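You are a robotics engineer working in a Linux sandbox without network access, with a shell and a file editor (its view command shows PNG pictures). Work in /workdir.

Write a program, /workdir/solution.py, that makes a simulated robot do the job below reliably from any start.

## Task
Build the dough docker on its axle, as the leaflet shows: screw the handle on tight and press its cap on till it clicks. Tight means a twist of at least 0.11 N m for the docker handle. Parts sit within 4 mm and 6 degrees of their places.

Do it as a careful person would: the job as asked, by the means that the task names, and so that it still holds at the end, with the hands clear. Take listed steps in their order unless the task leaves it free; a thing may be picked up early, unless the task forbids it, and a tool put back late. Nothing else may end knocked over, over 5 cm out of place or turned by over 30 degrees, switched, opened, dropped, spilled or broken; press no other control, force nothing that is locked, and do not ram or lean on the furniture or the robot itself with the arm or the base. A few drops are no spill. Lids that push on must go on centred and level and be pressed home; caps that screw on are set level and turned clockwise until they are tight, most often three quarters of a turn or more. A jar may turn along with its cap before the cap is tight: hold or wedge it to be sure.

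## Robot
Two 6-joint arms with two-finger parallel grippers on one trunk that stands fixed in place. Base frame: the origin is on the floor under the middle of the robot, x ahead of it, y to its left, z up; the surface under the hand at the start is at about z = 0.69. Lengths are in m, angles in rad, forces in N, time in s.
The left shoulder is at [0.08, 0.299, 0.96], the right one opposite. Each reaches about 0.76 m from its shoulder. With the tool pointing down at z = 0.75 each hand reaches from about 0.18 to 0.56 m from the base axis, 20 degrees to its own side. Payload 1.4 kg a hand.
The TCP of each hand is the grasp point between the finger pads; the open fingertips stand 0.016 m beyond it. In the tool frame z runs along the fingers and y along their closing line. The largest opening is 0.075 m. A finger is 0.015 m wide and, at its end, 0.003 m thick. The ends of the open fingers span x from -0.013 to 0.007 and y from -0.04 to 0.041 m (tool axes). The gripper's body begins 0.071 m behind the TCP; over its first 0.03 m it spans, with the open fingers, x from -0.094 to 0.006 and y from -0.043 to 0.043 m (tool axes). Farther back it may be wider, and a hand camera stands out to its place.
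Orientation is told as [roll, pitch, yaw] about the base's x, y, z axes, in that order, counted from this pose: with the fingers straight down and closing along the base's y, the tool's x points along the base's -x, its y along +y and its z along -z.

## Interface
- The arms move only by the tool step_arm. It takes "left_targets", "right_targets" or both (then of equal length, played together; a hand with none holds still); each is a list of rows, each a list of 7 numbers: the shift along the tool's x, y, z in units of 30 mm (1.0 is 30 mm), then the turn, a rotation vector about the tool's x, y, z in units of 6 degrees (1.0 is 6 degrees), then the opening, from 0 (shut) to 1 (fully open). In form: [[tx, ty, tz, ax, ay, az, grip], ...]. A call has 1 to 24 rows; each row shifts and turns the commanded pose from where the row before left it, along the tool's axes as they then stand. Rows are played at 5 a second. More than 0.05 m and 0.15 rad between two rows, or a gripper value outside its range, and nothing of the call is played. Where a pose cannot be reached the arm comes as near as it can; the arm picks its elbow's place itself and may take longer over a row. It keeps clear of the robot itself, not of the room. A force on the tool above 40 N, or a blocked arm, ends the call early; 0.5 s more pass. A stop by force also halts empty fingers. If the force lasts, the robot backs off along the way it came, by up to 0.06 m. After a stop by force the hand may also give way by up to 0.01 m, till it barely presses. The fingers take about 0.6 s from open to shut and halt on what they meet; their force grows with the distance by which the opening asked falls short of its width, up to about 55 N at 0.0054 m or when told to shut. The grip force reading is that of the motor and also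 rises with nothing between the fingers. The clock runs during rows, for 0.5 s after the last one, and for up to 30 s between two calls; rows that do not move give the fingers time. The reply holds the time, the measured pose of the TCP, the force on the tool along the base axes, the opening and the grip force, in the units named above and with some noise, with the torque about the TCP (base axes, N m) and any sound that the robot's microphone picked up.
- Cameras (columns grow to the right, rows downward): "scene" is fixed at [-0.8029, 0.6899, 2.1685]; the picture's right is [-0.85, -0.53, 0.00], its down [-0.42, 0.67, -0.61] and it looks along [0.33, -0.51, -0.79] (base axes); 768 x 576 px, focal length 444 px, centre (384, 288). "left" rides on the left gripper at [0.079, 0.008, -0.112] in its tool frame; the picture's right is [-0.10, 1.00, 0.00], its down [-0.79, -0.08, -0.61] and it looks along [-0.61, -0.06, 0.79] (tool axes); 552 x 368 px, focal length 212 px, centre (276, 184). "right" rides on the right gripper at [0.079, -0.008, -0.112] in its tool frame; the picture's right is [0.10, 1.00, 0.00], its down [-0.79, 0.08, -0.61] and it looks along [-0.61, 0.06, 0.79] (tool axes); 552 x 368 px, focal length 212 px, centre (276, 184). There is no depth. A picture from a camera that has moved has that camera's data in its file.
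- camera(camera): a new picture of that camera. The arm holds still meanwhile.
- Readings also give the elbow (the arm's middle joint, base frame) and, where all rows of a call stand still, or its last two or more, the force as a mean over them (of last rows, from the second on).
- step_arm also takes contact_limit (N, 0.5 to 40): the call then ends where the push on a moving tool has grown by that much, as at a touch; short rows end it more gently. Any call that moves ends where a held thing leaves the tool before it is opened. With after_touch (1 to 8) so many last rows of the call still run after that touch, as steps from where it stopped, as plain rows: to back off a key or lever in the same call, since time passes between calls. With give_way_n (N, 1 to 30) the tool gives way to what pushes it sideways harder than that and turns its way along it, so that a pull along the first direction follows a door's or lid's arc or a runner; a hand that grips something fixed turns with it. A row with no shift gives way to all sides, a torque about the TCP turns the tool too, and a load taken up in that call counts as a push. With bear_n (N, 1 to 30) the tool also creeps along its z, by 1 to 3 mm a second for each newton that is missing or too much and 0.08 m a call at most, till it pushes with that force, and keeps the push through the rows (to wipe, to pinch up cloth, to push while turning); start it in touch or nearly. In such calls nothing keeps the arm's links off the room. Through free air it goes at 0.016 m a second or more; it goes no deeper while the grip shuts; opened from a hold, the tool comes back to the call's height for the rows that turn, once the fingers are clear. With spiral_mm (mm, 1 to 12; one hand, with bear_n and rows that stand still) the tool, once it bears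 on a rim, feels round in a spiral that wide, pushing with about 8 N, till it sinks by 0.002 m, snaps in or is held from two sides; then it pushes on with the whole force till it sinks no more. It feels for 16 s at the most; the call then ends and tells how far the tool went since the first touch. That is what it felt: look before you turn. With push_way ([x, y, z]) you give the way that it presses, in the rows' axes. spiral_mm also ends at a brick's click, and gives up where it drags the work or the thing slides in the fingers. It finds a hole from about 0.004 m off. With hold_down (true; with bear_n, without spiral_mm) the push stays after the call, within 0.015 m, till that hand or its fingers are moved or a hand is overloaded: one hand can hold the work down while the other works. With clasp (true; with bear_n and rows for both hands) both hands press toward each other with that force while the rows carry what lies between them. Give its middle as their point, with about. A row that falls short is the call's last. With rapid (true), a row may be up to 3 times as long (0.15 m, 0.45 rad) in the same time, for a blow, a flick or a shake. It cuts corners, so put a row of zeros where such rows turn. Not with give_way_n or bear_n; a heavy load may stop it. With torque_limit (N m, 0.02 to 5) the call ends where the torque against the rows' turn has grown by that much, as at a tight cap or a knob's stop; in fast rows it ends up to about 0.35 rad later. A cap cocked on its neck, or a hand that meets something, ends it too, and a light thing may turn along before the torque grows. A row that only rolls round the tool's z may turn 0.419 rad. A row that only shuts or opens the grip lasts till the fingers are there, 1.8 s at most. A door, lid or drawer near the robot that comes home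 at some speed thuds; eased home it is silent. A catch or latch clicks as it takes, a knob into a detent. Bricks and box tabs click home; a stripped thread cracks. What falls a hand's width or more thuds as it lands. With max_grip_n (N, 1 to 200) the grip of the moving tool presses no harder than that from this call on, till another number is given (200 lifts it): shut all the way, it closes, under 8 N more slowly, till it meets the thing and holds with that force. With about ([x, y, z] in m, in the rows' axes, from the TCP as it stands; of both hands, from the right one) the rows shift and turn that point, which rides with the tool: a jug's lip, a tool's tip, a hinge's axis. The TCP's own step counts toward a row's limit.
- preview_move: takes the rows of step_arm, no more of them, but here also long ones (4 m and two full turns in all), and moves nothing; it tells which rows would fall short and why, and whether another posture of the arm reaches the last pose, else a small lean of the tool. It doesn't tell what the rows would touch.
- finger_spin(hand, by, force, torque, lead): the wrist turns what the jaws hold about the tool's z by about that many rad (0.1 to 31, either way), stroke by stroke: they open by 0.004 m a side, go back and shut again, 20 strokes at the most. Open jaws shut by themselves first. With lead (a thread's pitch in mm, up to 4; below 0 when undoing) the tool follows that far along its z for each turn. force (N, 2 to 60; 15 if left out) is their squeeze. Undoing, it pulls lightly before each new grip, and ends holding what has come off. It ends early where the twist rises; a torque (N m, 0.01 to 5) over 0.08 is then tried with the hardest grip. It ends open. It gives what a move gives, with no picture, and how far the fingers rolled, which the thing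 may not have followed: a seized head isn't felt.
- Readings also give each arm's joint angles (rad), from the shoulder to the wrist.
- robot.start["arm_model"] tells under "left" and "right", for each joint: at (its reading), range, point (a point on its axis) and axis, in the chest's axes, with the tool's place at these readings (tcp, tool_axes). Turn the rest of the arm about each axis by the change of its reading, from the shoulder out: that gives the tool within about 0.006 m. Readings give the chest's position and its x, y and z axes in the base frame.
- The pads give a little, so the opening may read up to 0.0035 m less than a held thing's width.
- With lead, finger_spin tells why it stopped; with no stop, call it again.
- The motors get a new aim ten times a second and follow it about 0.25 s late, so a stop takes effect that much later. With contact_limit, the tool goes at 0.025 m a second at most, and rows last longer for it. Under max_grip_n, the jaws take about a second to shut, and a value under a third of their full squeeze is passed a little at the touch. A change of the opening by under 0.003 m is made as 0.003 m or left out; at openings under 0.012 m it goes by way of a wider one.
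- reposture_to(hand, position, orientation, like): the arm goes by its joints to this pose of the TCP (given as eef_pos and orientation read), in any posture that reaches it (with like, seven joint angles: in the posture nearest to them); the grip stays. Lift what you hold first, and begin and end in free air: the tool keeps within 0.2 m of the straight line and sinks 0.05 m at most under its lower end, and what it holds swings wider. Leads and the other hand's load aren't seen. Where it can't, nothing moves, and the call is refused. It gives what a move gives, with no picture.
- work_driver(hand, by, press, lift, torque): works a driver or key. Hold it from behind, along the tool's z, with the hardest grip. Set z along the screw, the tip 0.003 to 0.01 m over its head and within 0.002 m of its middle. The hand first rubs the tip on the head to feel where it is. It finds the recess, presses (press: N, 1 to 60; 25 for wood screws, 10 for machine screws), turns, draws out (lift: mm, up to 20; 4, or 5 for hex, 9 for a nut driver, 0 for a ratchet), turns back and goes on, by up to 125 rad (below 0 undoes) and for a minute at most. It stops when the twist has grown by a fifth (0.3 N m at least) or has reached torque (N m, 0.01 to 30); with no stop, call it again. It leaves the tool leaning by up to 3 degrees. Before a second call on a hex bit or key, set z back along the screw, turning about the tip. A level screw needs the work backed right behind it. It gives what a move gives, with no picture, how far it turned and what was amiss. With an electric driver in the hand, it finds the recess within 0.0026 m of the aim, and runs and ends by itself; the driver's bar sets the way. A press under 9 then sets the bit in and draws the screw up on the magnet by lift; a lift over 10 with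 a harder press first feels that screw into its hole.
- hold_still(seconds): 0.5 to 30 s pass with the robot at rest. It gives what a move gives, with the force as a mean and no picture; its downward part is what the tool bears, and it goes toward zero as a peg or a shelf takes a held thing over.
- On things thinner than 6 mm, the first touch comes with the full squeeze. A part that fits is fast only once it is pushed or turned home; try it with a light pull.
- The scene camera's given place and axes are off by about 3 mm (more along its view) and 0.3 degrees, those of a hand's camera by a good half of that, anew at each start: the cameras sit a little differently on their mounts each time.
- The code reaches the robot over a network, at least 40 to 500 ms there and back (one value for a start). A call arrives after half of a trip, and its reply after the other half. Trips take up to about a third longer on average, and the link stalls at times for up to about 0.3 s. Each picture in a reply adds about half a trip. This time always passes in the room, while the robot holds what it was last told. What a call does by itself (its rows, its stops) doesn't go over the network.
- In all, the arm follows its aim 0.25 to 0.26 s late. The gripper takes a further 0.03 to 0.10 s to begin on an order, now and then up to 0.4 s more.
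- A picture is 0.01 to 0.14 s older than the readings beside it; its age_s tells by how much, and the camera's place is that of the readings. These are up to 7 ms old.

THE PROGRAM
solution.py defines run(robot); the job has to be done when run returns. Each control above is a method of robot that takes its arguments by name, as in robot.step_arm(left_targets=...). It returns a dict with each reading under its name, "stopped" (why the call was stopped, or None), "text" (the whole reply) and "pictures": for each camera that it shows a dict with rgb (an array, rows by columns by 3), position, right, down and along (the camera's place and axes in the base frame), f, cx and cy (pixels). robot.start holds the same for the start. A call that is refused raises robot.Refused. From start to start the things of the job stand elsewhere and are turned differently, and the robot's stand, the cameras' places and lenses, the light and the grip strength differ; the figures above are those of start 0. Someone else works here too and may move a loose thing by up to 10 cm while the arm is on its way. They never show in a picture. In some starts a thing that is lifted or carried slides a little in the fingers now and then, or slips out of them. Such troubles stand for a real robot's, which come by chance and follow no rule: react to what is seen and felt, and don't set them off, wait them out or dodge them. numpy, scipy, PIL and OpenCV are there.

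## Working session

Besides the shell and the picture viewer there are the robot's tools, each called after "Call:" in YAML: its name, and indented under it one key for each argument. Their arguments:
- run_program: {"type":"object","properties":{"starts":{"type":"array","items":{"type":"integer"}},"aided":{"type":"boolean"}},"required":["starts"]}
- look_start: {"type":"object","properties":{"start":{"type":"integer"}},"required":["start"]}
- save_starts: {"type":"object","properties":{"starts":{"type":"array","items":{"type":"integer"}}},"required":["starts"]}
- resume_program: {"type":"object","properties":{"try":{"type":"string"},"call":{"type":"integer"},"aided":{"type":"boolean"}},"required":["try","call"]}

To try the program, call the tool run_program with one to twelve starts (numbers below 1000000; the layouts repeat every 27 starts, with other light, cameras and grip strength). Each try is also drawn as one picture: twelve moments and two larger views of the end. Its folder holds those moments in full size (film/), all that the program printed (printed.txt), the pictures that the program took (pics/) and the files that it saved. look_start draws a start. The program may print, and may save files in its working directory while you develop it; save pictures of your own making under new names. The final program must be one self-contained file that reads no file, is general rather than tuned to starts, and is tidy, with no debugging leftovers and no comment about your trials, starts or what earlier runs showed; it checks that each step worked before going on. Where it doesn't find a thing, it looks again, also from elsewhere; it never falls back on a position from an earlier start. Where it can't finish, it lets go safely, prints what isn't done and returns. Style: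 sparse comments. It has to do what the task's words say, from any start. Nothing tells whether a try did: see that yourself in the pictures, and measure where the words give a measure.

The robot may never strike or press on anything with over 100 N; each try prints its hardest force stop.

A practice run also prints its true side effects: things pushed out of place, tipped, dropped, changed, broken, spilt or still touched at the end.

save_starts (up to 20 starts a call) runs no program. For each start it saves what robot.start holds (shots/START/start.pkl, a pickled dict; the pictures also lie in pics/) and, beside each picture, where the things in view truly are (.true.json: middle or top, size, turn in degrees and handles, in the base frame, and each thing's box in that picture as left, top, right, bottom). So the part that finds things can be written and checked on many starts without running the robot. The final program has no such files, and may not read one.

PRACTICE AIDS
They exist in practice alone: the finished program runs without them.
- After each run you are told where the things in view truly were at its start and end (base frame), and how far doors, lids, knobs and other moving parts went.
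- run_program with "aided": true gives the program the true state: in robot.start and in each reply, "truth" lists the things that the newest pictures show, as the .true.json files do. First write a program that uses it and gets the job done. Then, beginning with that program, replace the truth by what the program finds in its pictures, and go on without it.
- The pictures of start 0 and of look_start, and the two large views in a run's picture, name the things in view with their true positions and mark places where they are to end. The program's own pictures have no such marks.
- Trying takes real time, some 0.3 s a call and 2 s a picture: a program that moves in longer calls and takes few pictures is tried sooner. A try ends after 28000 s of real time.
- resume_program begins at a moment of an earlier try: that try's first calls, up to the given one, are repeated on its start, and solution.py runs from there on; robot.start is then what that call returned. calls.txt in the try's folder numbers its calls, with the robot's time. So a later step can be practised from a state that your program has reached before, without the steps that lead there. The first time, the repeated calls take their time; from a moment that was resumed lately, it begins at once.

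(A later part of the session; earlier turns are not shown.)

```bash
cd /workdir/dev; cat vis.py
```

```text
# Outer radius, bore radius and thickness of the flat parts.
SHAPES = {'wheel': (0.0171, 0.0054, 0.009), 'spacer': (0.0129, 0.0053, 0.008),
          'flange': (0.02, 0.0054, 0.009), 'cap': (0.0127, 0.0, 0.012)}
PIN_RADIUS, PIN_PITCH, BLUE = 0.028, np.pi / 6, -0.24


def reach_of(kind):
    return PIN_RADIUS if kind == 'wheel' else SHAPES[kind][0]


def warmth(rgb):
    return np.log((rgb[..., 0] + 8) / (rgb[..., 2] + 8))


def soft(inside, blur):
    """Share of each pixel that lies where the field is positive."""
    gy, gx = np.gradient(inside)
    return 0.5 + 0.5 * np.tanh(0.85 * inside / (np.hypot(gx, gy) + 1e-9) / blur)


def circle(radius, heights, count=16):
    return np.array([radius * heading(a) + z * UP for a in np.arange(count) * 2 * np.pi / count for z in heights])


def draw_part(kind, eye, rays, spin, blur):
    """Cover of a flat part's faces in a patch of pixels, seen from eye in the part's axes."""
    radius, bore, height = SHAPES[kind]
    slope = (rays[..., 0] + 1j * rays[..., 1]) / np.minimum(rays[..., 2], -0.05)
    mid = eye[0] + 1j * eye[1] - eye[2] * slope
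    high, low = mid + slope * height / 2, mid - slope * height / 2
    t = np.clip((high * np.conj(high - low)).real / (np.abs(high - low) ** 2 + 1e-12), 0, 1)
    top = soft(radius - np.abs(high), blur)
    side = np.maximum(soft(radius - np.abs(high + t * (low - high)), blur) - top, 0)
    faces = []
    if kind == 'wheel':
        back = np.exp(-1j * (np.round((np.angle(mid) - spin) / PIN_PITCH) * PIN_PITCH + spin))
        at, way = mid * back, slope * back
        off = np.abs(at.imag) / np.sqrt(1 + way.imag ** 2)
        out = PIN_RADIUS - at.real + way.real * way.imag * at.imag / (1 + way.imag ** 2)
        inside = np.minimum(0.001 + 0.12 * out - off, out) / np.abs(np.gradient(mid, axis=1))
        pins = (0.5 + 0.5 * np.tanh(0.85 * inside / blur)) * (1 - top) * (1 - side * soft(radius - np.abs(mid), blur))
        side = side * (1 - pins)
        faces.append(pins)
    if bore:
        hole = soft(bore - np.abs(high), blur)
        through = np.minimum(hole, soft(bore - np.abs(low), blur))
        top = top - hole
        faces += [through, hole - through]
    return [top, side] + faces


def smooth(image, weight, sigma):
    """Local mean of the image over the weighted pixels."""
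    total = np.dstack([image * weight[..., None], weight]).astype(np.float32)
    total = cv2.GaussianBlur(total, (0, 0), sigma) + 0.003 * np.float32(cv2.mean(total)[:total.shape[2]])
    return total[..., :-1] / (total[..., -1:] + 1e-9)


class Patch:
    """The unmasked pixels round some points, to be explained as coloured layers before a smooth background."""

    def __init__(self, picture, points):
        self.picture, size = picture, np.array(picture.free.shape[::-1])
        uv = picture.pixels(points)
        low = np.clip(np.floor(uv.min(0) - 3), 0, size - 3).astype(int)
        high = np.clip(np.ceil(uv.max(0) + 4), low + 3, size).astype(int)
        self.box = np.s_[low[1]:high[1], low[0]:high[0]]
        self.uv = np.dstack(np.mgrid[self.box][::-1])
        hull = np.zeros(self.uv.shape[:2], np.uint8)
        cv2.fillConvexPoly(hull, cv2.convexHull(np.round(np.clip(uv - low, -999, 999)).astype(np.int32)), 1)
        self.use = (cv2.dilate(hull, np.ones((5, 5), np.uint8)) > 0) & picture.free[self.box]
        self.size, self.image, self.rays = self.use.sum(), picture.rgb[self.box], picture.rays(self.uv)
        self.sigma = 1.5 + 0.015 * np.sqrt(self.size)

    def draw(self, kind, p, up, spin, blur):
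        return draw_part(kind, (self.picture.p - p) @ up, self.rays @ up, spin, blur)

    def explain(self, layers):
        self.ground = np.maximum(1 - sum(layers), 0)
        rest = self.image.copy()
        for cover in (layers[0], self.ground):
            rest -= cover[..., None] * smooth(self.image, np.square(cover * cover) * self.use, self.sigma)
        A, rest = np.stack([cover[self.use] for cover in layers], 1), rest[self.use]
        self.rest = rest - A @ np.linalg.solve(A.T @ A + 1e-2 * np.eye(A.shape[1]), A.T @ rest)
        return self.rest.ravel()

    def misfit(self):
        """The share of the patch's detail that the layers leave unexplained."""
        rest = np.zeros_like(self.image)
        rest[self.use] = self.rest
        left, detail = [(image - smooth(image, self.use, self.sigma))[self.use].std() for image in (rest, self.image)]
        return left / (detail + 1e-6)

    def colours(self, cover):
        return self.image[self.use & (cover >= 0.8 * cover[self.use].max())]

    def seek(self, layers, reach):
        """How well, and at which shift in pixels, the layers' edges agree best with the picture's."""
        rows, columns = self.box
        edges = np.pad(self.picture.edges, ((reach, reach), (reach, reach), (0, 0)))
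        window = edges[rows.start:rows.stop + 2 * reach, columns.start:columns.stop + 2 * reach]
        score = 0.0
        for cover in (sum(layers), layers[0]):
            cover = cover.astype(np.float32)
            pattern = cover - cv2.GaussianBlur(cover, (0, 0), 2.5)
            for channel in cv2.split(window):
                score = score + cv2.matchTemplate(channel, pattern, cv2.TM_CCORR) ** 2 / (np.square(pattern).sum() + 1)
        _, best, _, place = cv2.minMaxLoc(score)
        return best, np.array(place) - reach


def descend(residual, v, rounds=10):
    """Robust Gauss-Newton on parameters that are scaled to about a pixel each."""
    def cost(r):
        return np.sqrt(1 + (r / 10) ** 2).sum()

    v = np.array(v, float)
    r = residual(v)
    for _ in range(rounds):
        J = np.stack([(residual(v + 0.02 * e) - r) / 0.02 for e in np.eye(len(v))], 1)
        weighted = J.T / np.sqrt(1 + (r / 10) ** 2)
        step = -np.linalg.solve(weighted @ J + 1e-3 * np.eye(len(v)), weighted @ r)
        step *= min(1, 2 / (np.abs(step).max() + 1e-9))
        for stride in (2.0, 0.9, 0.3):
            tried = residual(v + stride * step)
            if cost(tried) < cost(r):
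                v, r = v + stride * step, tried
                break
        else:
            break
        if np.abs(step).max() < 0.03:
            break
    residual(v)
    return v


class Find:
    """A thing fitted to a picture near p: in its own plane, or also in distance and in tilt about a given axis."""

    def __init__(self, picture, kind, p, up=np.eye(3), reach=0.004, spin=None, depth=False, hinge=None):
        self.kind, self.p, self.up, self.spin, self.misfit = kind, p, up, spin or 0.0, 9.0
        bounds = circle(reach_of(kind) + 0.005, (-0.007, 0.007)) @ up.T
        patch = Patch(picture, p + bounds)
        if patch.size < 50:
            return
        distance = norm(p - picture.p)
        pixel = max(distance / picture.f, 0.0007)
        spins = [self.spin] if spin is not None or kind != 'wheel' else np.arange(6) * PIN_PITCH / 6
        tries = [(*patch.seek(patch.draw(kind, p, up, s, 0.9), int(reach / pixel) + 2), s) for s in spins]
        _, shift, spin = max(tries, key=lambda result: result[0])
        ray = picture.rays(picture.pixels(p) + shift)
        p = picture.p + ray * (distance / norm(ray) if depth else (p - picture.p) @ up[:, 2] / (ray @ up[:, 2]))
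        patch = Patch(picture, p + bounds)
        if patch.size < 50:
            return
        ways = np.array([up[:, 0], up[:, 1], 3 * (p - picture.p) / distance]) * pixel

        def residual(v):
            shape = np.r_[v[2:], 0, 0]
            self.p, self.spin = p + shape[:3] @ ways, spin + 0.05 * v[1]
            self.up = up if hinge is None else rot(0.04 * shape[3] * hinge) @ up
            self.layers = patch.draw(kind, self.p, self.up, self.spin, 0.9 * np.exp(0.3 * v[0]))
            return np.r_[patch.explain(self.layers), 10 * v[0], 3 * shape[3]]

        descend(residual, np.zeros(4 + depth + (hinge is not None)))
        self.misfit, self.uv = patch.misfit(), picture.pixels(self.p)
        self.colour, self.side = [np.median(patch.colours(cover), 0) for cover in self.layers[:2]]
        ground = patch.colours(patch.ground)
        self.ground = np.median(ground[warmth(ground) >= np.median(warmth(ground))], 0)

    def plausible(self, limit=0.78, expected=False):
        if self.misfit > limit or warmth(self.ground) - warmth(self.colour) < 0.12:
            return False
        if self.kind == 'spacer':
            return min(warmth(self.colour), warmth(self.side)) < BLUE
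        top, side = self.colour.sum() / self.ground.sum(), self.side.sum() / self.ground.sum()
        dark = top < 0.6 or sum([top < 0.9, side < 0.6, expected]) >= 2
        return -0.3 < warmth(self.colour) < 0.45 and (dark if self.kind == 'cap' else top > 0.6)


def from_above(picture, z, cell=0.002):
    """The picture redrawn on a level plane: colours, validity and the place of each cell."""
    steps = np.arange(-0.48, 0.48, cell, dtype=np.float32)
    places = np.stack(np.meshgrid(picture.p[0] + steps, picture.p[1] + steps, [z]), -1)[:, :, 0]
    uv = picture.pixels(places).astype(np.float32)
    valid = cv2.remap(picture.free.astype(np.float32), uv, None, cv2.INTER_NEAREST) > 0
    valid &= norm(places - picture.p) < min(0.55, 3.2 * (picture.p[2] - z))
    x, y, width, height = cv2.boundingRect(valid.astype(np.uint8))
    box = np.s_[y:y + max(height, 2), x:x + max(width, 2)]
    return cv2.remap(picture.rgb, uv[box], None, cv2.INTER_LINEAR), valid[box], places[box]


def candidates(picture):
    """Places on the board where a ring of one colour stands out from the wood round it."""
    cell = 0.002
    rgb, valid, places = from_above(picture, BOARD + 0.008, cell)
    fields = (np.dstack([warmth(rgb), np.log(rgb.mean(2) + 8), np.ones(valid.shape)]) * valid[..., None]).astype(np.float32)
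    distance = np.hypot(*np.mgrid[-18:19, -18:19]) * cell

    def mean(inner, outer):
        kernel = ((distance >= inner) & (distance <= outer)).astype(np.float32)
        total = cv2.filter2D(fields, -1, kernel / kernel.sum(), borderType=cv2.BORDER_CONSTANT)
        return total[..., 0] / (total[..., 2] + 1e-3), total[..., 1] / (total[..., 2] + 1e-3), total[..., 2]

    found = []
    for kinds, ring, beyond in ((['spacer'], (0.005, 0.012), (0.016, 0.022)), (['cap'], (0, 0.012), (0.016, 0.022)),
                                (['wheel', 'flange'], (0.007, 0.018), (0.028, 0.036))):
        warm, light, share = mean(*ring)
        around, lit, shown = mean(*beyond)
        if kinds == ['spacer']:
            score = (around - warm - 0.4) * (warm < -0.15)
        elif kinds == ['cap']:
            score = (lit - light - 0.3) * (warm > -0.3) * (around - warm > 0.1)
        else:
            score = (around - warm + 0.5 * (light - lit) - 0.12) * (np.abs(warm) < 0.45) * (lit - light < 0.4)
        score = (score * (share > 0.8) * (shown > 0.55) * (around > 0.12)).astype(np.float32)
        for v, u in np.argwhere((score > 0.05) & (score == cv2.dilate(score, np.ones((19, 19), np.uint8)))):
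            if all(norm(places[v, u] - other) > 0.02 for _, other in found):
                found.append((kinds, places[v, u]))
    return found


def pierced(picture, top):
    """Whether a bore shows at this place, which tells a part from the rim of the board."""
    near = top + np.array([[x, y, 0] for x in np.arange(-3, 4) for y in np.arange(-3, 4)]) * 0.002
    uv = picture.pixels(near[:, None] + np.vstack([np.zeros(3), circle(0.011, [0], 8)])).astype(np.float32)
    light = np.log(cv2.remap(picture.rgb[..., 2], uv, None, cv2.INTER_LINEAR, borderMode=cv2.BORDER_REPLICATE) + 8)
    return (np.sort(light[:, 1:], 1)[:, 1] - light[:, 0]).max() > 0.12


def refit(picture, find, known):
    """A poor fit once more, with the known parts close beside it masked."""
    beside = [m for m in known if 0.02 < norm((m.p - find.p)[:2]) < reach_of(find.kind) + reach_of(m.kind) + 0.012]
    if find.misfit < 0.6 or not beside:
        return find
    view = copy(picture)
    for mark in beside:
        view.hide(mark.p + circle(reach_of(mark.kind) + 0.003, (-0.0075, 0.0075)))
    return min(find, Find(view, find.kind, find.p, find.up), key=lambda f: f.misfit)


def find_parts(picture, known, most, near=None):
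    near = picture.p if near is None else near
    finds = []
    likely = [(kinds, top) for kinds, top in candidates(picture) if len(kinds) == 1 or pierced(picture, top)]
    for kinds, top in sorted(likely, key=lambda c: norm(c[1] - near))[:most]:
        tries = [Find(picture, k, np.r_[top[:2], BOARD + SHAPES[k][2] / 2]) for k in kinds]
        best = refit(picture, min(tries, key=lambda f: f.misfit), known)
        if best.plausible() and all(norm(best.p - f.p) > 0.015 for f in finds):
            finds.append(best)
    return finds
```

```bash
cd /workdir/dev; sed -n 400,720p job.py
```

```text
    def grips(self, mark):
        """The arms and leans with which a thing may be taken, the handiest first; a steep lean lets the hand turn it up."""
        left, right, lean = self.left, self.right, self.lean_for(mark.kind)
        if mark.upturned or mark.on_side and mark.kind == 'handle':
            return [(arm, lean) for lean in ((0.7,) if mark.upturned else (0.7, -0.65, 0.6, -0.55)) for arm in self.arms]
        options = [(left, lean), (left, lean + 0.1), (right, 0.35), (left, 0.3), (right, 0.5), (left, 0.6), (right, 0.25),
                   (right, 0.6), (left, 0.7), (right, 0.7)]
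        if mark.kind != 'wheel':
            options += [(arm, back) for back in (0.15, 0.0, -0.25, -0.45, -0.6) for arm in self.arms]
        return options if mark.up[2, 2] > 0.99 else []

    def plan(self, mark):
        """The room there is for taking a thing, and with which arm, yaw and lean."""
        best = (-1.0,)
        for arm, lean in self.grips(mark):
            gap, yaw = self.stance(arm, mark, lean)
            best = max(best, (gap, arm, yaw, lean), key=lambda b: b[0])
            if gap > ROOMY:
                break
        self.note('plan', mark.kind, mark.p, best[0], best[1:] and (best[1].side, *map(float, best[2:])))  #D
        return best

    def over_axle(self, held):
        """A yaw at which the left hand can do its work on the axle with this grip, or None."""
        arm, eyes = self.left, self.eyes
        if not 0.2 < held.lean() < 0.72:
            return None
        ahead = bearing(arm, eyes.tip.p)
        if held.kind == 'handle':
            yaws = ahead + np.pi / 4 + np.array([0, -0.15, 0.15, -0.3])
            turns, heights = (0.15, -0.8, -1.75), (TIP + 0.06, TIP + 0.02)
        else:
            yaws = [snap('wheel', ahead - 0.25, self.room.block.spin) + k * PIN_PITCH for k in (0, 1, -1)]
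            turns, heights = (0,), (TIP + 0.1, TIP + 0.05) if held.kind == 'cap' else (TIP + 0.035, TIP - 0.065)
        for yaw in yaws:
            postures = (arm.solve(*held.carry(eyes.axis(z), yaw + turn)) for z in heights for turn in turns)
            if all(arm.ease(q) > 0.012 and self.room.gaps(arm, q, 0.06, ['arm', 'axle', 'stack'])[0].min() > 0.012
                   for q in postures):
                return yaw
        return None

    def lean_for(self, kind):
        for lean in (0.38, 0.45, 0.52, 0.59):
            if self.over_axle(Held(kind, grip_point(kind), tool(0, lean - self.shortfall).T)) is not None:
                return lean
        return 0.65

    def miss(self, mark):
        self.eyes.forget(mark)
        self.lost.append((mark.kind, mark.p))
        raise Trouble(f'the {mark.kind} is not where it was')

    def sight(self, arm, mark, touch=None):
        """Where the thing lies as seen from the hand; a touch counts unless a finger may have met the thing instead."""
        find = self.eyes.look(arm, mark).get(mark)
        if not find:
            self.miss(mark)
        excess = 0.0
        if touch and abs(self.offset(arm, mark.p)[1]) < 0.005:
            self.note('touch', touch.excess()[0] * 1e3)  #D
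            excess = self.map.feel(touch)
        return self.map.pictures[-1].hit(find.uv, mark.p[2] + excess)

    def offset(self, arm, p):
        """How far the fingers are ahead of a place, to its left and above it."""
        return (arm.place_of(PINCH) - p) @ rot([0, 0, arm.yaw()])

    def land(self, arm, p, floor, above, within, steep=True):
        """Set the fingertips down on what stands this high at a place."""
        tip = arm.fingertip()
        free = arm.lower(PINCH, np.r_[p[:2], floor + (arm.place_of(PINCH) - arm.place_of(tip))[2]], above, within, steep)
        self.trace(arm, 'land')  #D
        self.note('landed', self.offset(arm, p) * 1e3, 'tip %.1f' % (1e3 * (arm.place_of(tip)[2] - floor)), arm.force, self.truth(p))  #D
        return None if free else Touch(arm, tip, floor)

    def straddle(self, arm, mark, p):
        """Set the open fingers on the board either side of a thing: the touch tells the height, a look the place."""
        touch = self.land(arm, p, BOARD, 0.012, 0.002)
        for slack in () if mark.on_side else (0.002, 0.0035, 0.005):
            p = self.sight(arm, mark, touch)
            (ahead, aside, _), high = self.offset(arm, p), arm.place_of(arm.fingertip())[2] - BOARD
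            self.note('seen', self.offset(arm, p) * 1e3, high * 1e3)  #D
            if abs(ahead) < slack and abs(aside) < 0.003 and high < 0.0016:
                break
            touch = self.land(arm, p, BOARD, 0.005 if abs(aside) < 0.004 else 0.012, 0.001)
        return p

    def wedge(self, arm, mark, p):
        """Feel for a wheel's top, then set the fingertips between its pins, which show where to aim from then on."""
        touch, floor = self.land(arm, p, BOARD + 0.009, 0.008, 0.002), BOARD + 0.0042
        arm.centre(PINCH, arm.place_of(PINCH), 0.0045, 1)
        arm.jaws(opening('wheel'))
        p, shift = self.sight(arm, mark, touch), 0.0
        for retry in (0.0015, -0.001, 0.003, 0.0):
            aim = p + rot([0, 0, arm.yaw()]) @ [arm.bite + shift, -0.003 * arm.sweep(arm.q)[1], 0]
            self.land(arm, aim, floor, 0.008, 0.001, steep=False)
            p = self.sight(arm, mark)
            (ahead, aside, _), high = self.offset(arm, p), arm.place_of(arm.fingertip())[2] - floor
            self.note('seen', self.offset(arm, p) * 1e3, high * 1e3, 'aim', (arm.bite + shift) * 1e3)  #D
            if abs(ahead - 0.0015) < 0.004 and abs(aside) < 0.003 and high < 0.0008:
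                arm.bite += 0.4 * (ahead - 0.0013 - arm.bite)
                break
            if high < 0.0028:
                shift = retry
        return p

    def flank(self, arm, mark, _):
        """Bring the open fingers round the handle."""
        R = arm.pose()[1]
        arm.glide(self.sight(arm, mark) - R @ CLASP, R, step=0.005)
        p = self.sight(arm, mark)
        arm.centre(CLASP, p)
        return p

    def approach(self, mark, arm, R, p, width):
        """Bring the hand over p for a try at a thing; planning shuns that pose from now on, unless the try works."""
        self.misses.append((arm, mark.p.copy(), R))
        mark.failures += 1
        self.room.park(self.arms[arm is self.left])
        arm.grip = width / OPENING
        self.room.travel(arm, arm.solve(p + LIFT, R))

    def pick(self, mark, arm, yaw, lean):
        kind, R, point = mark.kind, tool(yaw, lean), grip_point(mark.kind, mark.on_side)
        self.approach(mark, arm, R, mark.p - R @ point, 0.018 if kind == 'wheel' else opening(kind))
        p = self.sight(arm, mark)
        if kind == 'cap' and self.eyes.tumbled(kind) and not mark.upturned and self.eyes.hollow(p):
            mark.upturned = True
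            raise Trouble('the cap lies upside down')
        R = tool(snap(kind, yaw, mark.spin), lean)
        arm.move(p - R @ point + 0.022 * UP, R, step=0.006)
        p = (self.flank if point is CLASP else self.wedge if kind == 'wheel' else self.straddle)(arm, mark, p)
        if point is PINCH and arm.place_of(arm.fingertip())[2] > BOARD + 0.007:
            raise Trouble(f'the fingers do not get down beside the {kind}')
        arm.jaws(0, max_grip_n=35)
        self.note('shut', arm.width, (arm.place_of(point) - p) * 1e3, arm.force)  #D
        if arm.width < 0.3 * WIDTHS[kind]:
            self.miss(mark)
        if abs(arm.width - WIDTHS[kind]) > 0.002:
            raise Trouble(f'the {kind} was not gripped well')
        self.eyes.forget(mark)
        self.misses.pop()
        at, R = arm.pose()
        tip = -np.sign(lean) * np.pi / 2 * (mark.on_side or mark.upturned)
        arm.held = Held(kind, (p - at) @ R * [1, 0, 1], R.T @ rot([0, 0, arm.yaw()]) @ rot([0, tip, 0]))
        arm.held.upturned = mark.upturned
        self.rise(arm)
        self.eyes.look(arm)

    def rise(self, arm, lift=LIFT):
        """Take the hand straight up, or else up and back toward its shoulder."""
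        p, R = arm.pose()
        goals = [p + lift - back * heading(bearing(arm, p)) for back in (0, 0.004, 0.01, 0.02)]
        arm.move(next((goal for goal in goals if arm.line(goal, R)), goals[0]), R)

    def spare(self, kind, places):
        """How far a thing's edge would be from the block, the other things and the board's rim at these places."""
        x, y, _ = self.room.local(places).T
        gaps = [outside(np.abs(x) - 0.038, np.abs(y) - 0.038), self.room.inland(places)]
        gaps += [norm((places - m.p)[:, :2]) - radius_of(m.kind) for m in self.map.marks if m.here and m.kind in WIDTHS]
        return np.min(gaps, 0) - radius_of(kind)

    def havens(self, mark):
        """Short straight ways to places where a hand can take a thing well, or to which it may be pushed over."""
        kind, lean, found = mark.kind, self.lean_for(mark.kind), []
        if mark.on_side:
            ways = np.outer([0.04] if mark is self.staged else [0.04, -0.04], heading(mark.spin))
            spare = self.spare(kind, mark.p + ways)
            return ways[spare >= min(spare.max(), 0.015)]
        for distance in (0.04, 0.06, 0.09, 0.12, 0.15, 0.18):
            for angle in np.arange(12) * np.pi / 6:
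                way = np.r_[mark.p[:2], BOARD + half(kind)] + np.outer(np.linspace(0, distance, 12), heading(angle))
                spare, spot = self.spare(kind, way), Mark(kind, way[-1], (0.01, 0.01, 2e-4))
                spot.spin = mark.spin
                if spare[-1] > 0.015 and spare.min() > min(spare[0], 0.005) - 0.001 and any(
                        self.stance(arm, spot, lean)[0] > 0.02 for arm, lean in ((self.left, lean), (self.right, 0.35))):
                    found.append(spot.p - mark.p)
            if len(found) > 3:
                break
        return found

    def slide_plan(self, mark):
        """The room there is for sliding a thing to a better place, and with which arm and tool axes, and where to."""
        poses, mark.here = [], False
        leans, rolls = (-0.65, -0.35, 0, 0.2, 0.45, 0.7), (0, 0.3, -0.3, 0.6, -0.6)
        for arm, turn, lean, roll in itertools.product(self.arms, np.arange(-8, 9) * 0.3, leans, rolls):
            R = tool(bearing(arm, mark.p) + turn, lean, roll)
            # Level fingertips have no corner to catch in a bore.
            if (lean or roll) and norm((mark.p - arm.base)[:2]) < 0.7:
                cost = 0.001 * abs(turn) + 0.004 * abs(roll) + 0.004 * abs(lean - 0.4)
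                poses.append((self.leeway(arm, mark, R, half(mark.kind) * UP), cost, arm, R))
        plans = [(-1.0, -1.0)]
        for way in self.havens(mark):
            for _, cost, arm, R in sorted(poses, key=lambda pose: pose[1] - pose[0])[:25]:
                gap = min(self.leeway(arm, mark, R, hook(mark, way) + share * way) for share in (0, 0.5, 1))
                plans.append((gap - cost - 0.05 * norm(way) + 0.003 * R[:, 0] @ way / norm(way), gap, arm, R, way))
        mark.here = True
        return max(plans, key=lambda plan: plan[0])[1:]

    def dip(self, arm, mark, p, tips):
        """Set the shut fingertips into a part's bore, or else on its top right behind that."""
        for _ in range(3):
            arm.lower(FINGERTIPS, p + tips, 0.008, 0.0015)
            self.trace(arm, 'hook')  #D
            self.note('hooked', (arm.place_of(FINGERTIPS) - p - tips) * 1e3, arm.force, self.truth(p))  #D
            find = (arm.place_of(FINGERTIPS) - p - tips) @ mark.up[:, 2] > -0.0025 and self.eyes.look(arm, mark).get(mark)
            if not find:
                break
            at, picture = arm.place_of(FINGERTIPS) - tips, self.map.pictures[-1]
            ray = picture.rays(find.uv)
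            p = picture.p + ray * ((at - picture.p) @ mark.up[:, 2]) / (ray @ mark.up[:, 2])
            self.note('hooked seen', (at - p) * 1e3)  #D
            if norm(at - p) < 0.0028:
                break

    def slide(self, mark, arm, R, way):
        """Draw a thing along with the shut fingertips in its bore; push the cap before them, and what stands on its rim over."""
        tips = hook(mark, way)
        self.approach(mark, arm, R, mark.p + tips - R @ FINGERTIPS, 0.0)
        arm.move(self.sight(arm, mark) + tips - R @ FINGERTIPS + 0.022 * UP, R, step=0.006)
        p = self.sight(arm, mark)
        if mark.kind == 'cap' or mark.on_side:
            arm.glide(p + tips - R @ FINGERTIPS, R, step=0.004)
            self.note('hooked', (arm.place_of(FINGERTIPS) - p - tips) * 1e3, arm.force, self.truth(p))  #D
            arm.shoot()  #D
            arm.glide(p + tips * [0.7, 0.7, 1] + way - R @ FINGERTIPS, R, step=0.004)
        else:
            self.dip(arm, mark, p, tips)
            at, R = arm.pose()
            arm.glide(at + way, R, step=0.004, pressing=True, bear_n=2, push_way=[float(x) for x in -R[2]])
            arm.restart()
            arm.upset.add(mark.kind)
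        self.eyes.forget(mark)
        self.lost.append((mark.kind, p + way))
        self.note('drawn', (arm.place_of(FINGERTIPS) - p - way - tips) * 1e3, arm.force)  #D
        arm.shoot()  #D
        self.rise(arm)
        self.eyes.look(arm)
        self.note('slid', self.truth(p + way))  #D

    def free_spot(self, arm):
        """A mark on the board where this hand can set its load down and the left can take it well; and the yaw for that."""
        held, block = arm.held, self.room.block
        grid = np.mgrid[-0.15:0.151:0.02, -0.38:0.381:0.02, 0:1].reshape(3, -1).T @ rot([0, 0, block.spin]).T
        spots = grid + np.r_[block.p[:2], BOARD + half(held.kind)]
        for mark in self.map.marks:
            if mark.here and mark is not self.eyes.tip:
                keep = 0.08 if mark is block else radius_of(mark.kind) + 0.022
                spots = spots[norm((spots - mark.p)[:, :2]) > radius_of(held.kind) + keep]
        reaches = ((arm, 0.42 + 0.25 * min(held.lean(), 0), 1.1), (self.left, 0.42, 1.0))
        cost = 0.3 * norm(spots - arm.pose()[0]) + sum(w * np.abs(norm((spots - a.base)[:, :2]) - r) for a, r, w in reaches)
        cost += np.maximum(0.08 - self.room.inland(spots), 0)
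        if self.staged:
            cost -= norm(spots - self.staged.p) < 0.012
        best, lean = (TIGHT, None), self.lean_for(held.kind)
        for p in spots[np.argsort(cost)][:120]:
            mark = Mark(held.kind, p, (0.004, 0.004, 2e-4))
            mark.spin = snap(held.kind, 0, 0) + bearing(self.left, p)
            gap, yaw = self.stance(arm, mark, held.safe_lean())
            if gap > best[0]:
                best = max(best, (min(gap, self.stance(self.left, mark, lean)[0]), (mark, yaw)), key=lambda b: b[0])
            if best[0] > 0.02:
                break
        if not best[1]:
            raise Trouble('no free place to set a thing down')
        self.note('put', best[1][0].p, best[1][1], best[0])  #D
        return best[1]

    def put(self, arm):
        held = arm.held
        mark, yaw = self.free_spot(arm)
        self.room.park(self.arms[arm is self.left])
        self.room.travel(arm, arm.solve(*held.carry(mark.p + LIFT, yaw)))
        self.eyes.look(arm)
        arm.glide(*held.carry(mark.p + 0.01 * UP, yaw), step=0.006)
        arm.sink(held.p, mark.p[2] - 0.01)
        arm.follow([arm.q], rest=1, pressing=True)
        self.trace(arm, 'set')  #D
        if held.upturned:
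            mark.p[2], mark.up, mark.spin = BOARD + radius_of(held.kind), ON_SIDE, yaw
        self.staged = self.map.add(held.kind, np.r_[arm.place_of(held.p)[:2], mark.p[2]], mark.spread)
        self.staged.up, self.staged.spin = mark.up, mark.spin
        arm.release(opening(held.kind))
        self.rise(arm)
        if held.kind == 'handle':
            self.room.posts['handle'] = (self.staged.p, 0.018, BOARD + 0.07)
        self.sight(arm, self.staged)

    def recount(self):
        """Look for what has gone missing."""
        while self.lost:
            kind, place = self.lost.pop()
            self.eyes.search(kind, self.due[kind], place)

    def surest(self):
        """Of each kind the marks that were seen most, as many as are still due."""
        return [m for kind, count in self.due.items() for m in sorted(self.map.of(kind), key=lambda m: -m.hits)[:count]]

    def choose(self, marks):
        """The best of these things to take, with its plan; None where one had to be slid to a better place first."""
        sure, tip = self.surest(), self.eyes.tip
        marks = sorted(marks, key=lambda m: (m.failures, m is not self.staged, m not in sure, m.hits < 3, norm(m.p - tip.p)))
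        best = (-1.0,)
        for mark in marks:
            gap, *plan = self.plan(mark)
            best = max(best, (gap, mark, *plan), key=lambda b: b[0])
            if gap > ROOMY:
                break
        for mark in marks:
            if best[0] < SNUG and mark.kind in SHAPES:
                gap, *plan = self.slide_plan(mark)
                self.note('slide plan', mark.p, gap, plan and (plan[0].side, plan[1][:, 2], plan[2]))  #D
                if gap > max(best[0], BARELY):
                    self.slide(mark, *plan)
                    return None
        if best[0] < BARELY:
            raise Trouble(f'a {marks[0].kind} cannot be reached')
        return best[1:]

    def clear_block(self):
        """While the axle is bare, move away what could not be taken well beside a full one."""
```

```bash
cd /workdir/dev; sed -n 720,1020p job.py
```

```text
        """While the axle is bare, move away what could not be taken well beside a full one."""
        tip, posts = self.eyes.tip, self.room.posts
        for _ in range(5):
            self.recount()
            posts['stack'] = (tip.p, PIN_RADIUS, CROWN)
            cramped = [m for m in self.surest() if norm((m.p - tip.p)[:2]) < 0.1 and self.plan(m)[0] < SNUG]
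            del posts['stack']
            if not cramped:
                break
            plan = self.choose(cramped)
            if plan:
                self.pick(*plan)
                self.put(plan[1])

    def fetch(self, kind):
        """Get a thing of this kind into the left hand; returns the yaw for the work on the axle."""
        for _ in range(5):
            self.recount()
            if not self.eyes.search(kind, 1, self.eyes.tip.p, thorough=True):
                raise Trouble(f'no {kind} was found')
            plan = self.choose(self.map.of(kind))
            if not plan:
                continue
            _, arm, _, lean = plan
            self.pick(*plan)
            yaw = self.over_axle(arm.held) if arm is self.left else None
            if yaw is not None:
                return yaw
            if arm is self.left and arm.held.lean() < lean == self.lean_for(kind):
                self.shortfall += 0.03
            self.put(arm)
        raise Trouble(f'the {kind} could not be brought to the axle')

    def hover(self, yaw, top, aside):
        """Hold the thing over the axle, so far ahead and to the left of it, with its underside just over this height."""
        arm, eyes, held = self.left, self.eyes, self.left.held
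        low, shift = top + half(held.kind) + 0.006, rot([0, 0, yaw]) @ np.r_[aside, 0]
        if norm(arm.place_of(held.p) - eyes.axis(low)) > 0.04:
            self.room.travel(arm, arm.solve(*held.carry(eyes.axis(low + 0.025), yaw)))
        else:
            self.rise(arm, 0.008 * UP)
            arm.move(*held.carry(eyes.axis(low + 0.025), yaw))
        eyes.look(arm)
        arm.move(*held.carry(eyes.axis(low) + shift, yaw), step=0.005)
        eyes.look(arm)
        aim = eyes.axis(top + half(held.kind)) + shift
        arm.centre(held.p, aim, 0.006)
        self.note('hover', aside, eyes.tip.p, self.truth(eyes.axis(0.81)))  #D
        return aim

    def gauge(self, yaw, top):
        """Rest the held thing's rim on top of the axle; returns the height that the model gives for its underside there."""
        arm, held = self.left, self.left.held
        if arm.sink(held.p, self.hover(yaw, top, (0, RIMS[held.kind]))[2] - 0.009):
            self.map.loosen(self.eyes.tip)
            raise Trouble('the top of the axle was not felt')
        self.trace(arm, 'gauge')  #D
        touch = Touch(arm, held.p - half(held.kind) * held.axes[:, 2], top)
        self.note('gauged', touch.excess()[0] * 1e3)  #D
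        if held.kind == 'flange':
            self.map.feel(touch)
        return top + touch.excess()[0]

    def mate(self, yaw, top, depth):
        """Slip the held thing over the top of the axle, at least this deep."""
        arm = self.left
        for aside in ((0, 0), (0.0025, 0), (-0.0025, 0), (0, 0.002), (0, -0.002), (0.005, 0), (-0.005, 0)):
            aim = self.hover(yaw, top, aside) - depth * UP
            free = arm.sink(arm.held.p, aim[2])
            self.trace(arm, 'mate')  #D
            if free:
                return aim
        self.map.loosen(self.eyes.tip)
        raise Trouble(f'the {arm.held.kind} does not go on')

    def grasp(self, kind):
        """How the left hand means to hold a thing."""
        return Held(kind, grip_point(kind), tool(0, self.lean_for(kind)).T)

    def facing(self, grip):
        yaw = self.over_axle(grip)
        if yaw is None:
            raise Trouble('the hand cannot work on the axle')
        return yaw

    def watch(self, kind, z, turn=0.0):
        """Have the empty left hand stand just before the axle at this height."""
        arm, grip = self.left, self.grasp(kind)
        off = arm.place_of(grip.p) - self.eyes.axis(z)
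        if turn or abs(norm(off[:2]) - 0.05) > 0.015 or abs(off[2]) > 0.02:
            yaw = self.facing(grip) + turn
            self.room.park(self.right)
            self.room.travel(arm, arm.solve(*grip.carry(self.eyes.axis(z) - 0.05 * heading(yaw), yaw)))

    def thread(self, yaw):
        """Put the held part over the tip and take it down as far as the hand can follow."""
        arm, held, eyes = self.left, self.left.held, self.eyes
        if eyes.top == COLLAR:
            self.gauge(yaw, TIP)
        aim = np.r_[self.mate(yaw, TIP, 0.01)[:2], max(eyes.top + half(held.kind) + 0.006, TIP - 0.062)]
        R = arm.pose()[1]
        arm.glide(aim - R @ held.p, R, step=0.004, pressing=True)
        self.note('lower', aim[2], (arm.place_of(held.p) - aim) * 1e3, arm.force)  #D

    def threaded(self, kind, sure):
        """Whether the part is on; the shiny top flange is hard to see, so it also counts when it turns up nowhere else."""
        eyes, z = self.eyes, max(self.eyes.top + 0.025, TIP - 0.047)
        self.watch(kind, z)
        seen, known = eyes.stacked(self.left, kind), len(self.map.of(kind))
        if not seen and (eyes.last, kind) != ('wheel', 'flange'):
            with suppress(Trouble):
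                self.watch(kind, z, -0.6)
                seen = eyes.stacked(self.left, kind)
            if not seen:
                self.left.upset.add(kind)
                return False
        if not (sure and seen) and (eyes.search(kind, max(known + 1, self.due[kind]), eyes.tip.p) or not (sure or seen)):
            return False
        eyes.top, eyes.last = eyes.top + 2 * half(kind), kind
        self.room.posts['stack'] = (eyes.tip.p, PIN_RADIUS, eyes.top)
        return True

    def swing(self, grip, z, yaw, **options):
        """Take the hand round the axle to this yaw; False where the twist stops it."""
        arm = self.left
        path, start = [arm.q], arm.yaw()
        for turn in np.linspace(0, wrap(yaw - start), int(abs(wrap(yaw - start)) / 0.09) + 2)[1:]:
            path.append(arm.solve(*grip.carry(self.eyes.axis(z), start + turn), path[-1]))
            if path[-1] is None:
                raise Trouble('the hand cannot go round the axle')
        return arm.follow(path[1:], rest=2, **options)

    def seat_handle(self, yaw):
        arm = self.left
        aim = self.mate(yaw, self.gauge(yaw, TIP), 0.004)
        arm.sink(arm.held.p, aim[2] - 0.008)
        self.trace(arm, 'seat')  #D
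        self.swing(arm.held, arm.place_of(arm.held.p)[2] - 0.001, yaw - np.pi / 2, pressing=True, torque_limit=TWIST)
        self.note('first stroke', arm.place_of(arm.held.p), arm.yaw(), arm.force, arm.torque)  #D

    def seated(self, kind, _, bottom=SEATED):
        for turn in (0.0, -0.8, -1.4):
            with suppress(Trouble):
                self.watch(kind, bottom + 0.05, turn)
            if self.eyes.mounted(self.left, bottom):
                self.note('seated', self.eyes.tip.p, self.eyes.tip.spin, self.truth(self.eyes.tip.p))  #D
                return True
        return False

    def tighten(self):
        """Turn the handle by quarter turns until the twist stops the hand, and stops a short trial stroke too."""
        arm, eyes, grip = self.left, self.eyes, self.grasp('handle')
        first, z, stops = self.facing(grip), SEATED + 0.034, 0
        yaw = snap('handle', first - np.pi / 4 + 0.15, eyes.tip.spin)
        p, R = grip.carry(eyes.axis(z), yaw)
        arm.grip = opening('handle') / OPENING
        self.room.travel(arm, arm.solve(p - 0.05 * heading(yaw) + 0.015 * UP, R))
        arm.move(p, R)
        for _ in range(40):
            arm.centre(CLASP, eyes.axis(z), within=0.003)
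            arm.jaws(0, max_grip_n=35)
            if abs(arm.width - WIDTHS['handle']) > 0.003:
                raise Trouble('the handle was not gripped well')
            start = arm.yaw()
            goal = start - 0.4 if stops else min(first - np.pi / 2, start - 0.3)
            # A handle that stays behind wedges the jaws apart.
            free = self.swing(grip, z, goal, pressing=True, torque_limit=TWIST) and arm.width < WIDTHS['handle'] + 0.0018
            self.turned += start - arm.yaw()
            stops = 0 if free else stops + 1
            self.note('stroke', start, arm.yaw(), stops, (arm.place_of(CLASP) - eyes.axis(z)) * 1e3, arm.width, arm.force, arm.torque)  #D
            arm.release(opening('handle'))
            if stops >= (2 if self.turned > 6 * np.pi else 4):
                return
            self.swing(grip, z, snap('handle', first - np.pi / 4 + 0.15, arm.yaw()))
        raise Trouble('the handle does not get tight')

    def seat_cap(self, yaw):
        arm = self.left
        self.clicks = arm.clicks
        try:
            self.mate(yaw, self.gauge(yaw, CROWN), 0.003)
            arm.push(15)
        except Trouble:
            if arm.clicks == self.clicks:
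                raise
        self.note('pushed', arm.clicks - self.clicks, arm.place_of(PINCH), arm.force)  #D

    def capped(self, kind, _):
        """Whether the cap has clicked, if need be under a harder push of the fingertips."""
        arm, eyes = self.left, self.eyes
        tips = Held(kind, FINGERTIPS, self.grasp(kind).axes)
        self.room.posts['axle'] = (eyes.tip.p, 0.018, CROWN + 0.006)
        arm.shoot(); self.note('cap', self.truth(self.eyes.axis(CROWN)))  #D
        for force in (15, 19, 23):
            if arm.clicks > self.clicks:
                break
            p, R = tips.carry(eyes.axis(CROWN + 0.012), self.facing(tips))
            arm.grip = 0.0
            self.room.travel(arm, arm.solve(p + 0.02 * UP, R))
            eyes.look(arm)
            arm.move(p, R, step=0.005)
            arm.centre(FINGERTIPS, eyes.axis(CROWN + 0.004), 0.006)
            arm.push(force)
            self.note('pressed', arm.clicks - self.clicks, arm.place_of(FINGERTIPS), arm.force)  #D
            arm.move(p + 0.02 * UP, R)
        return arm.clicks > self.clicks

    def recover(self):
        """Get both hands empty and into free air."""
        for arm in self.arms:
            p, R = arm.pose()
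            close = self.eyes.tip and norm((p - self.eyes.tip.p)[:2]) < 0.035
            if arm.held:
                clear = self.room.posts['axle'][2] + half(arm.held.kind) + 0.025 if close else BOARD + half(arm.held.kind) + 0.04
                if p[2] < clear:
                    self.rise(arm, (clear + 0.013 - p[2]) * UP)
                self.put(arm)
            elif close:
                if arm.grip < 0.01:
                    arm.release(0.052)
                arm.move(p - 0.05 * heading(arm.yaw()) + 0.015 * UP, R)
            elif p[2] < BOARD + 0.06:
                arm.release(arm.width + 0.008 if arm.grip < 0.01 and arm.width > 0.01 else max(arm.width, 0.015))
                self.rise(arm)

    def attempt(self, step, *what):
        """Free the hands and do a step, again where it goes wrong."""
        for _ in range(8):
            try:
                self.recover()
                return step(*what)
            except (Trouble, ValueError, cv2.error) as trouble:
                self.note('TROUBLE', trouble)  #D
                if not isinstance(trouble, Trouble): import traceback; self.note('Error', traceback.format_exc())  #D
                last = trouble
                if isinstance(trouble, Dropped):
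                    self.lost.append((trouble.kind, trouble.place))
        raise last

    def bring(self, kind, place):
        """Fetch a thing, place it on the axle and let go; False where it slips out there before that."""
        yaw = self.fetch(kind)
        try:
            place(yaw)
        except Dropped as trouble:
            if norm((trouble.place - self.eyes.tip.p)[:2]) > 0.04:
                raise
            self.note('DROPPED', trouble, self.left.place_of(PINCH))  #D
            return False
        self.left.release(opening(kind))
        return True

    def fit(self, kind, place, check):
        for _ in range(4):
            if self.attempt(check, kind, self.attempt(self.bring, kind, place)):
                self.due[kind] -= 1
                self.todo.pop(0)
                return
            self.note('TROUBLE check failed', kind)  #D
            self.lost.append((kind, self.eyes.tip.p))
        raise Trouble(f'the {kind} does not stay on the axle')

    def build(self):
        self.attempt(self.eyes.survey)
        for m in self.map.marks: self.note('mark', m.kind, m.hits, m.p, m.spin, self.truth(m.p))  #D
        self.lost += [(kind, self.eyes.tip.p) for kind in self.due]
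        with suppress(Trouble):
            self.attempt(self.clear_block)
        self.note('CLEARED')  #D
        for kind in STACK:
            self.fit(kind, self.thread, self.threaded)
        self.fit('handle', self.seat_handle, self.seated)
        self.attempt(self.tighten)
        if not self.attempt(self.seated, 'handle', True, SHOULDER):
            raise Trouble('the handle is not seen on the axle')
        self.todo.pop(0)
        self.fit('cap', self.seat_cap, self.capped)

    def retire(self):
        """Set down what is held and take both hands away."""
        for arm in self.arms:
            try:
                self.attempt(self.room.park, arm)
            except Trouble:
                if arm.held:
                    arm.sink(arm.held.p, BOARD - 0.01)
                    arm.release(OPENING)
                self.attempt(self.room.park, arm)


def run(robot):
    robot = Rec(robot)  #D
    job = Job(robot)
    for stage in (job.build, job.retire):
        try:
            stage()
        except Exception as trouble:
            print(f'Stopped: {trouble}.')
            import traceback; robot.note(traceback.format_exc())  #D
    print('Not done: ' + ', '.join(job.todo) + '.' if job.todo else 'The docker is built.')
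    robot.note('END', job.todo); robot.save(); print(' ' * 2500)  #D
```

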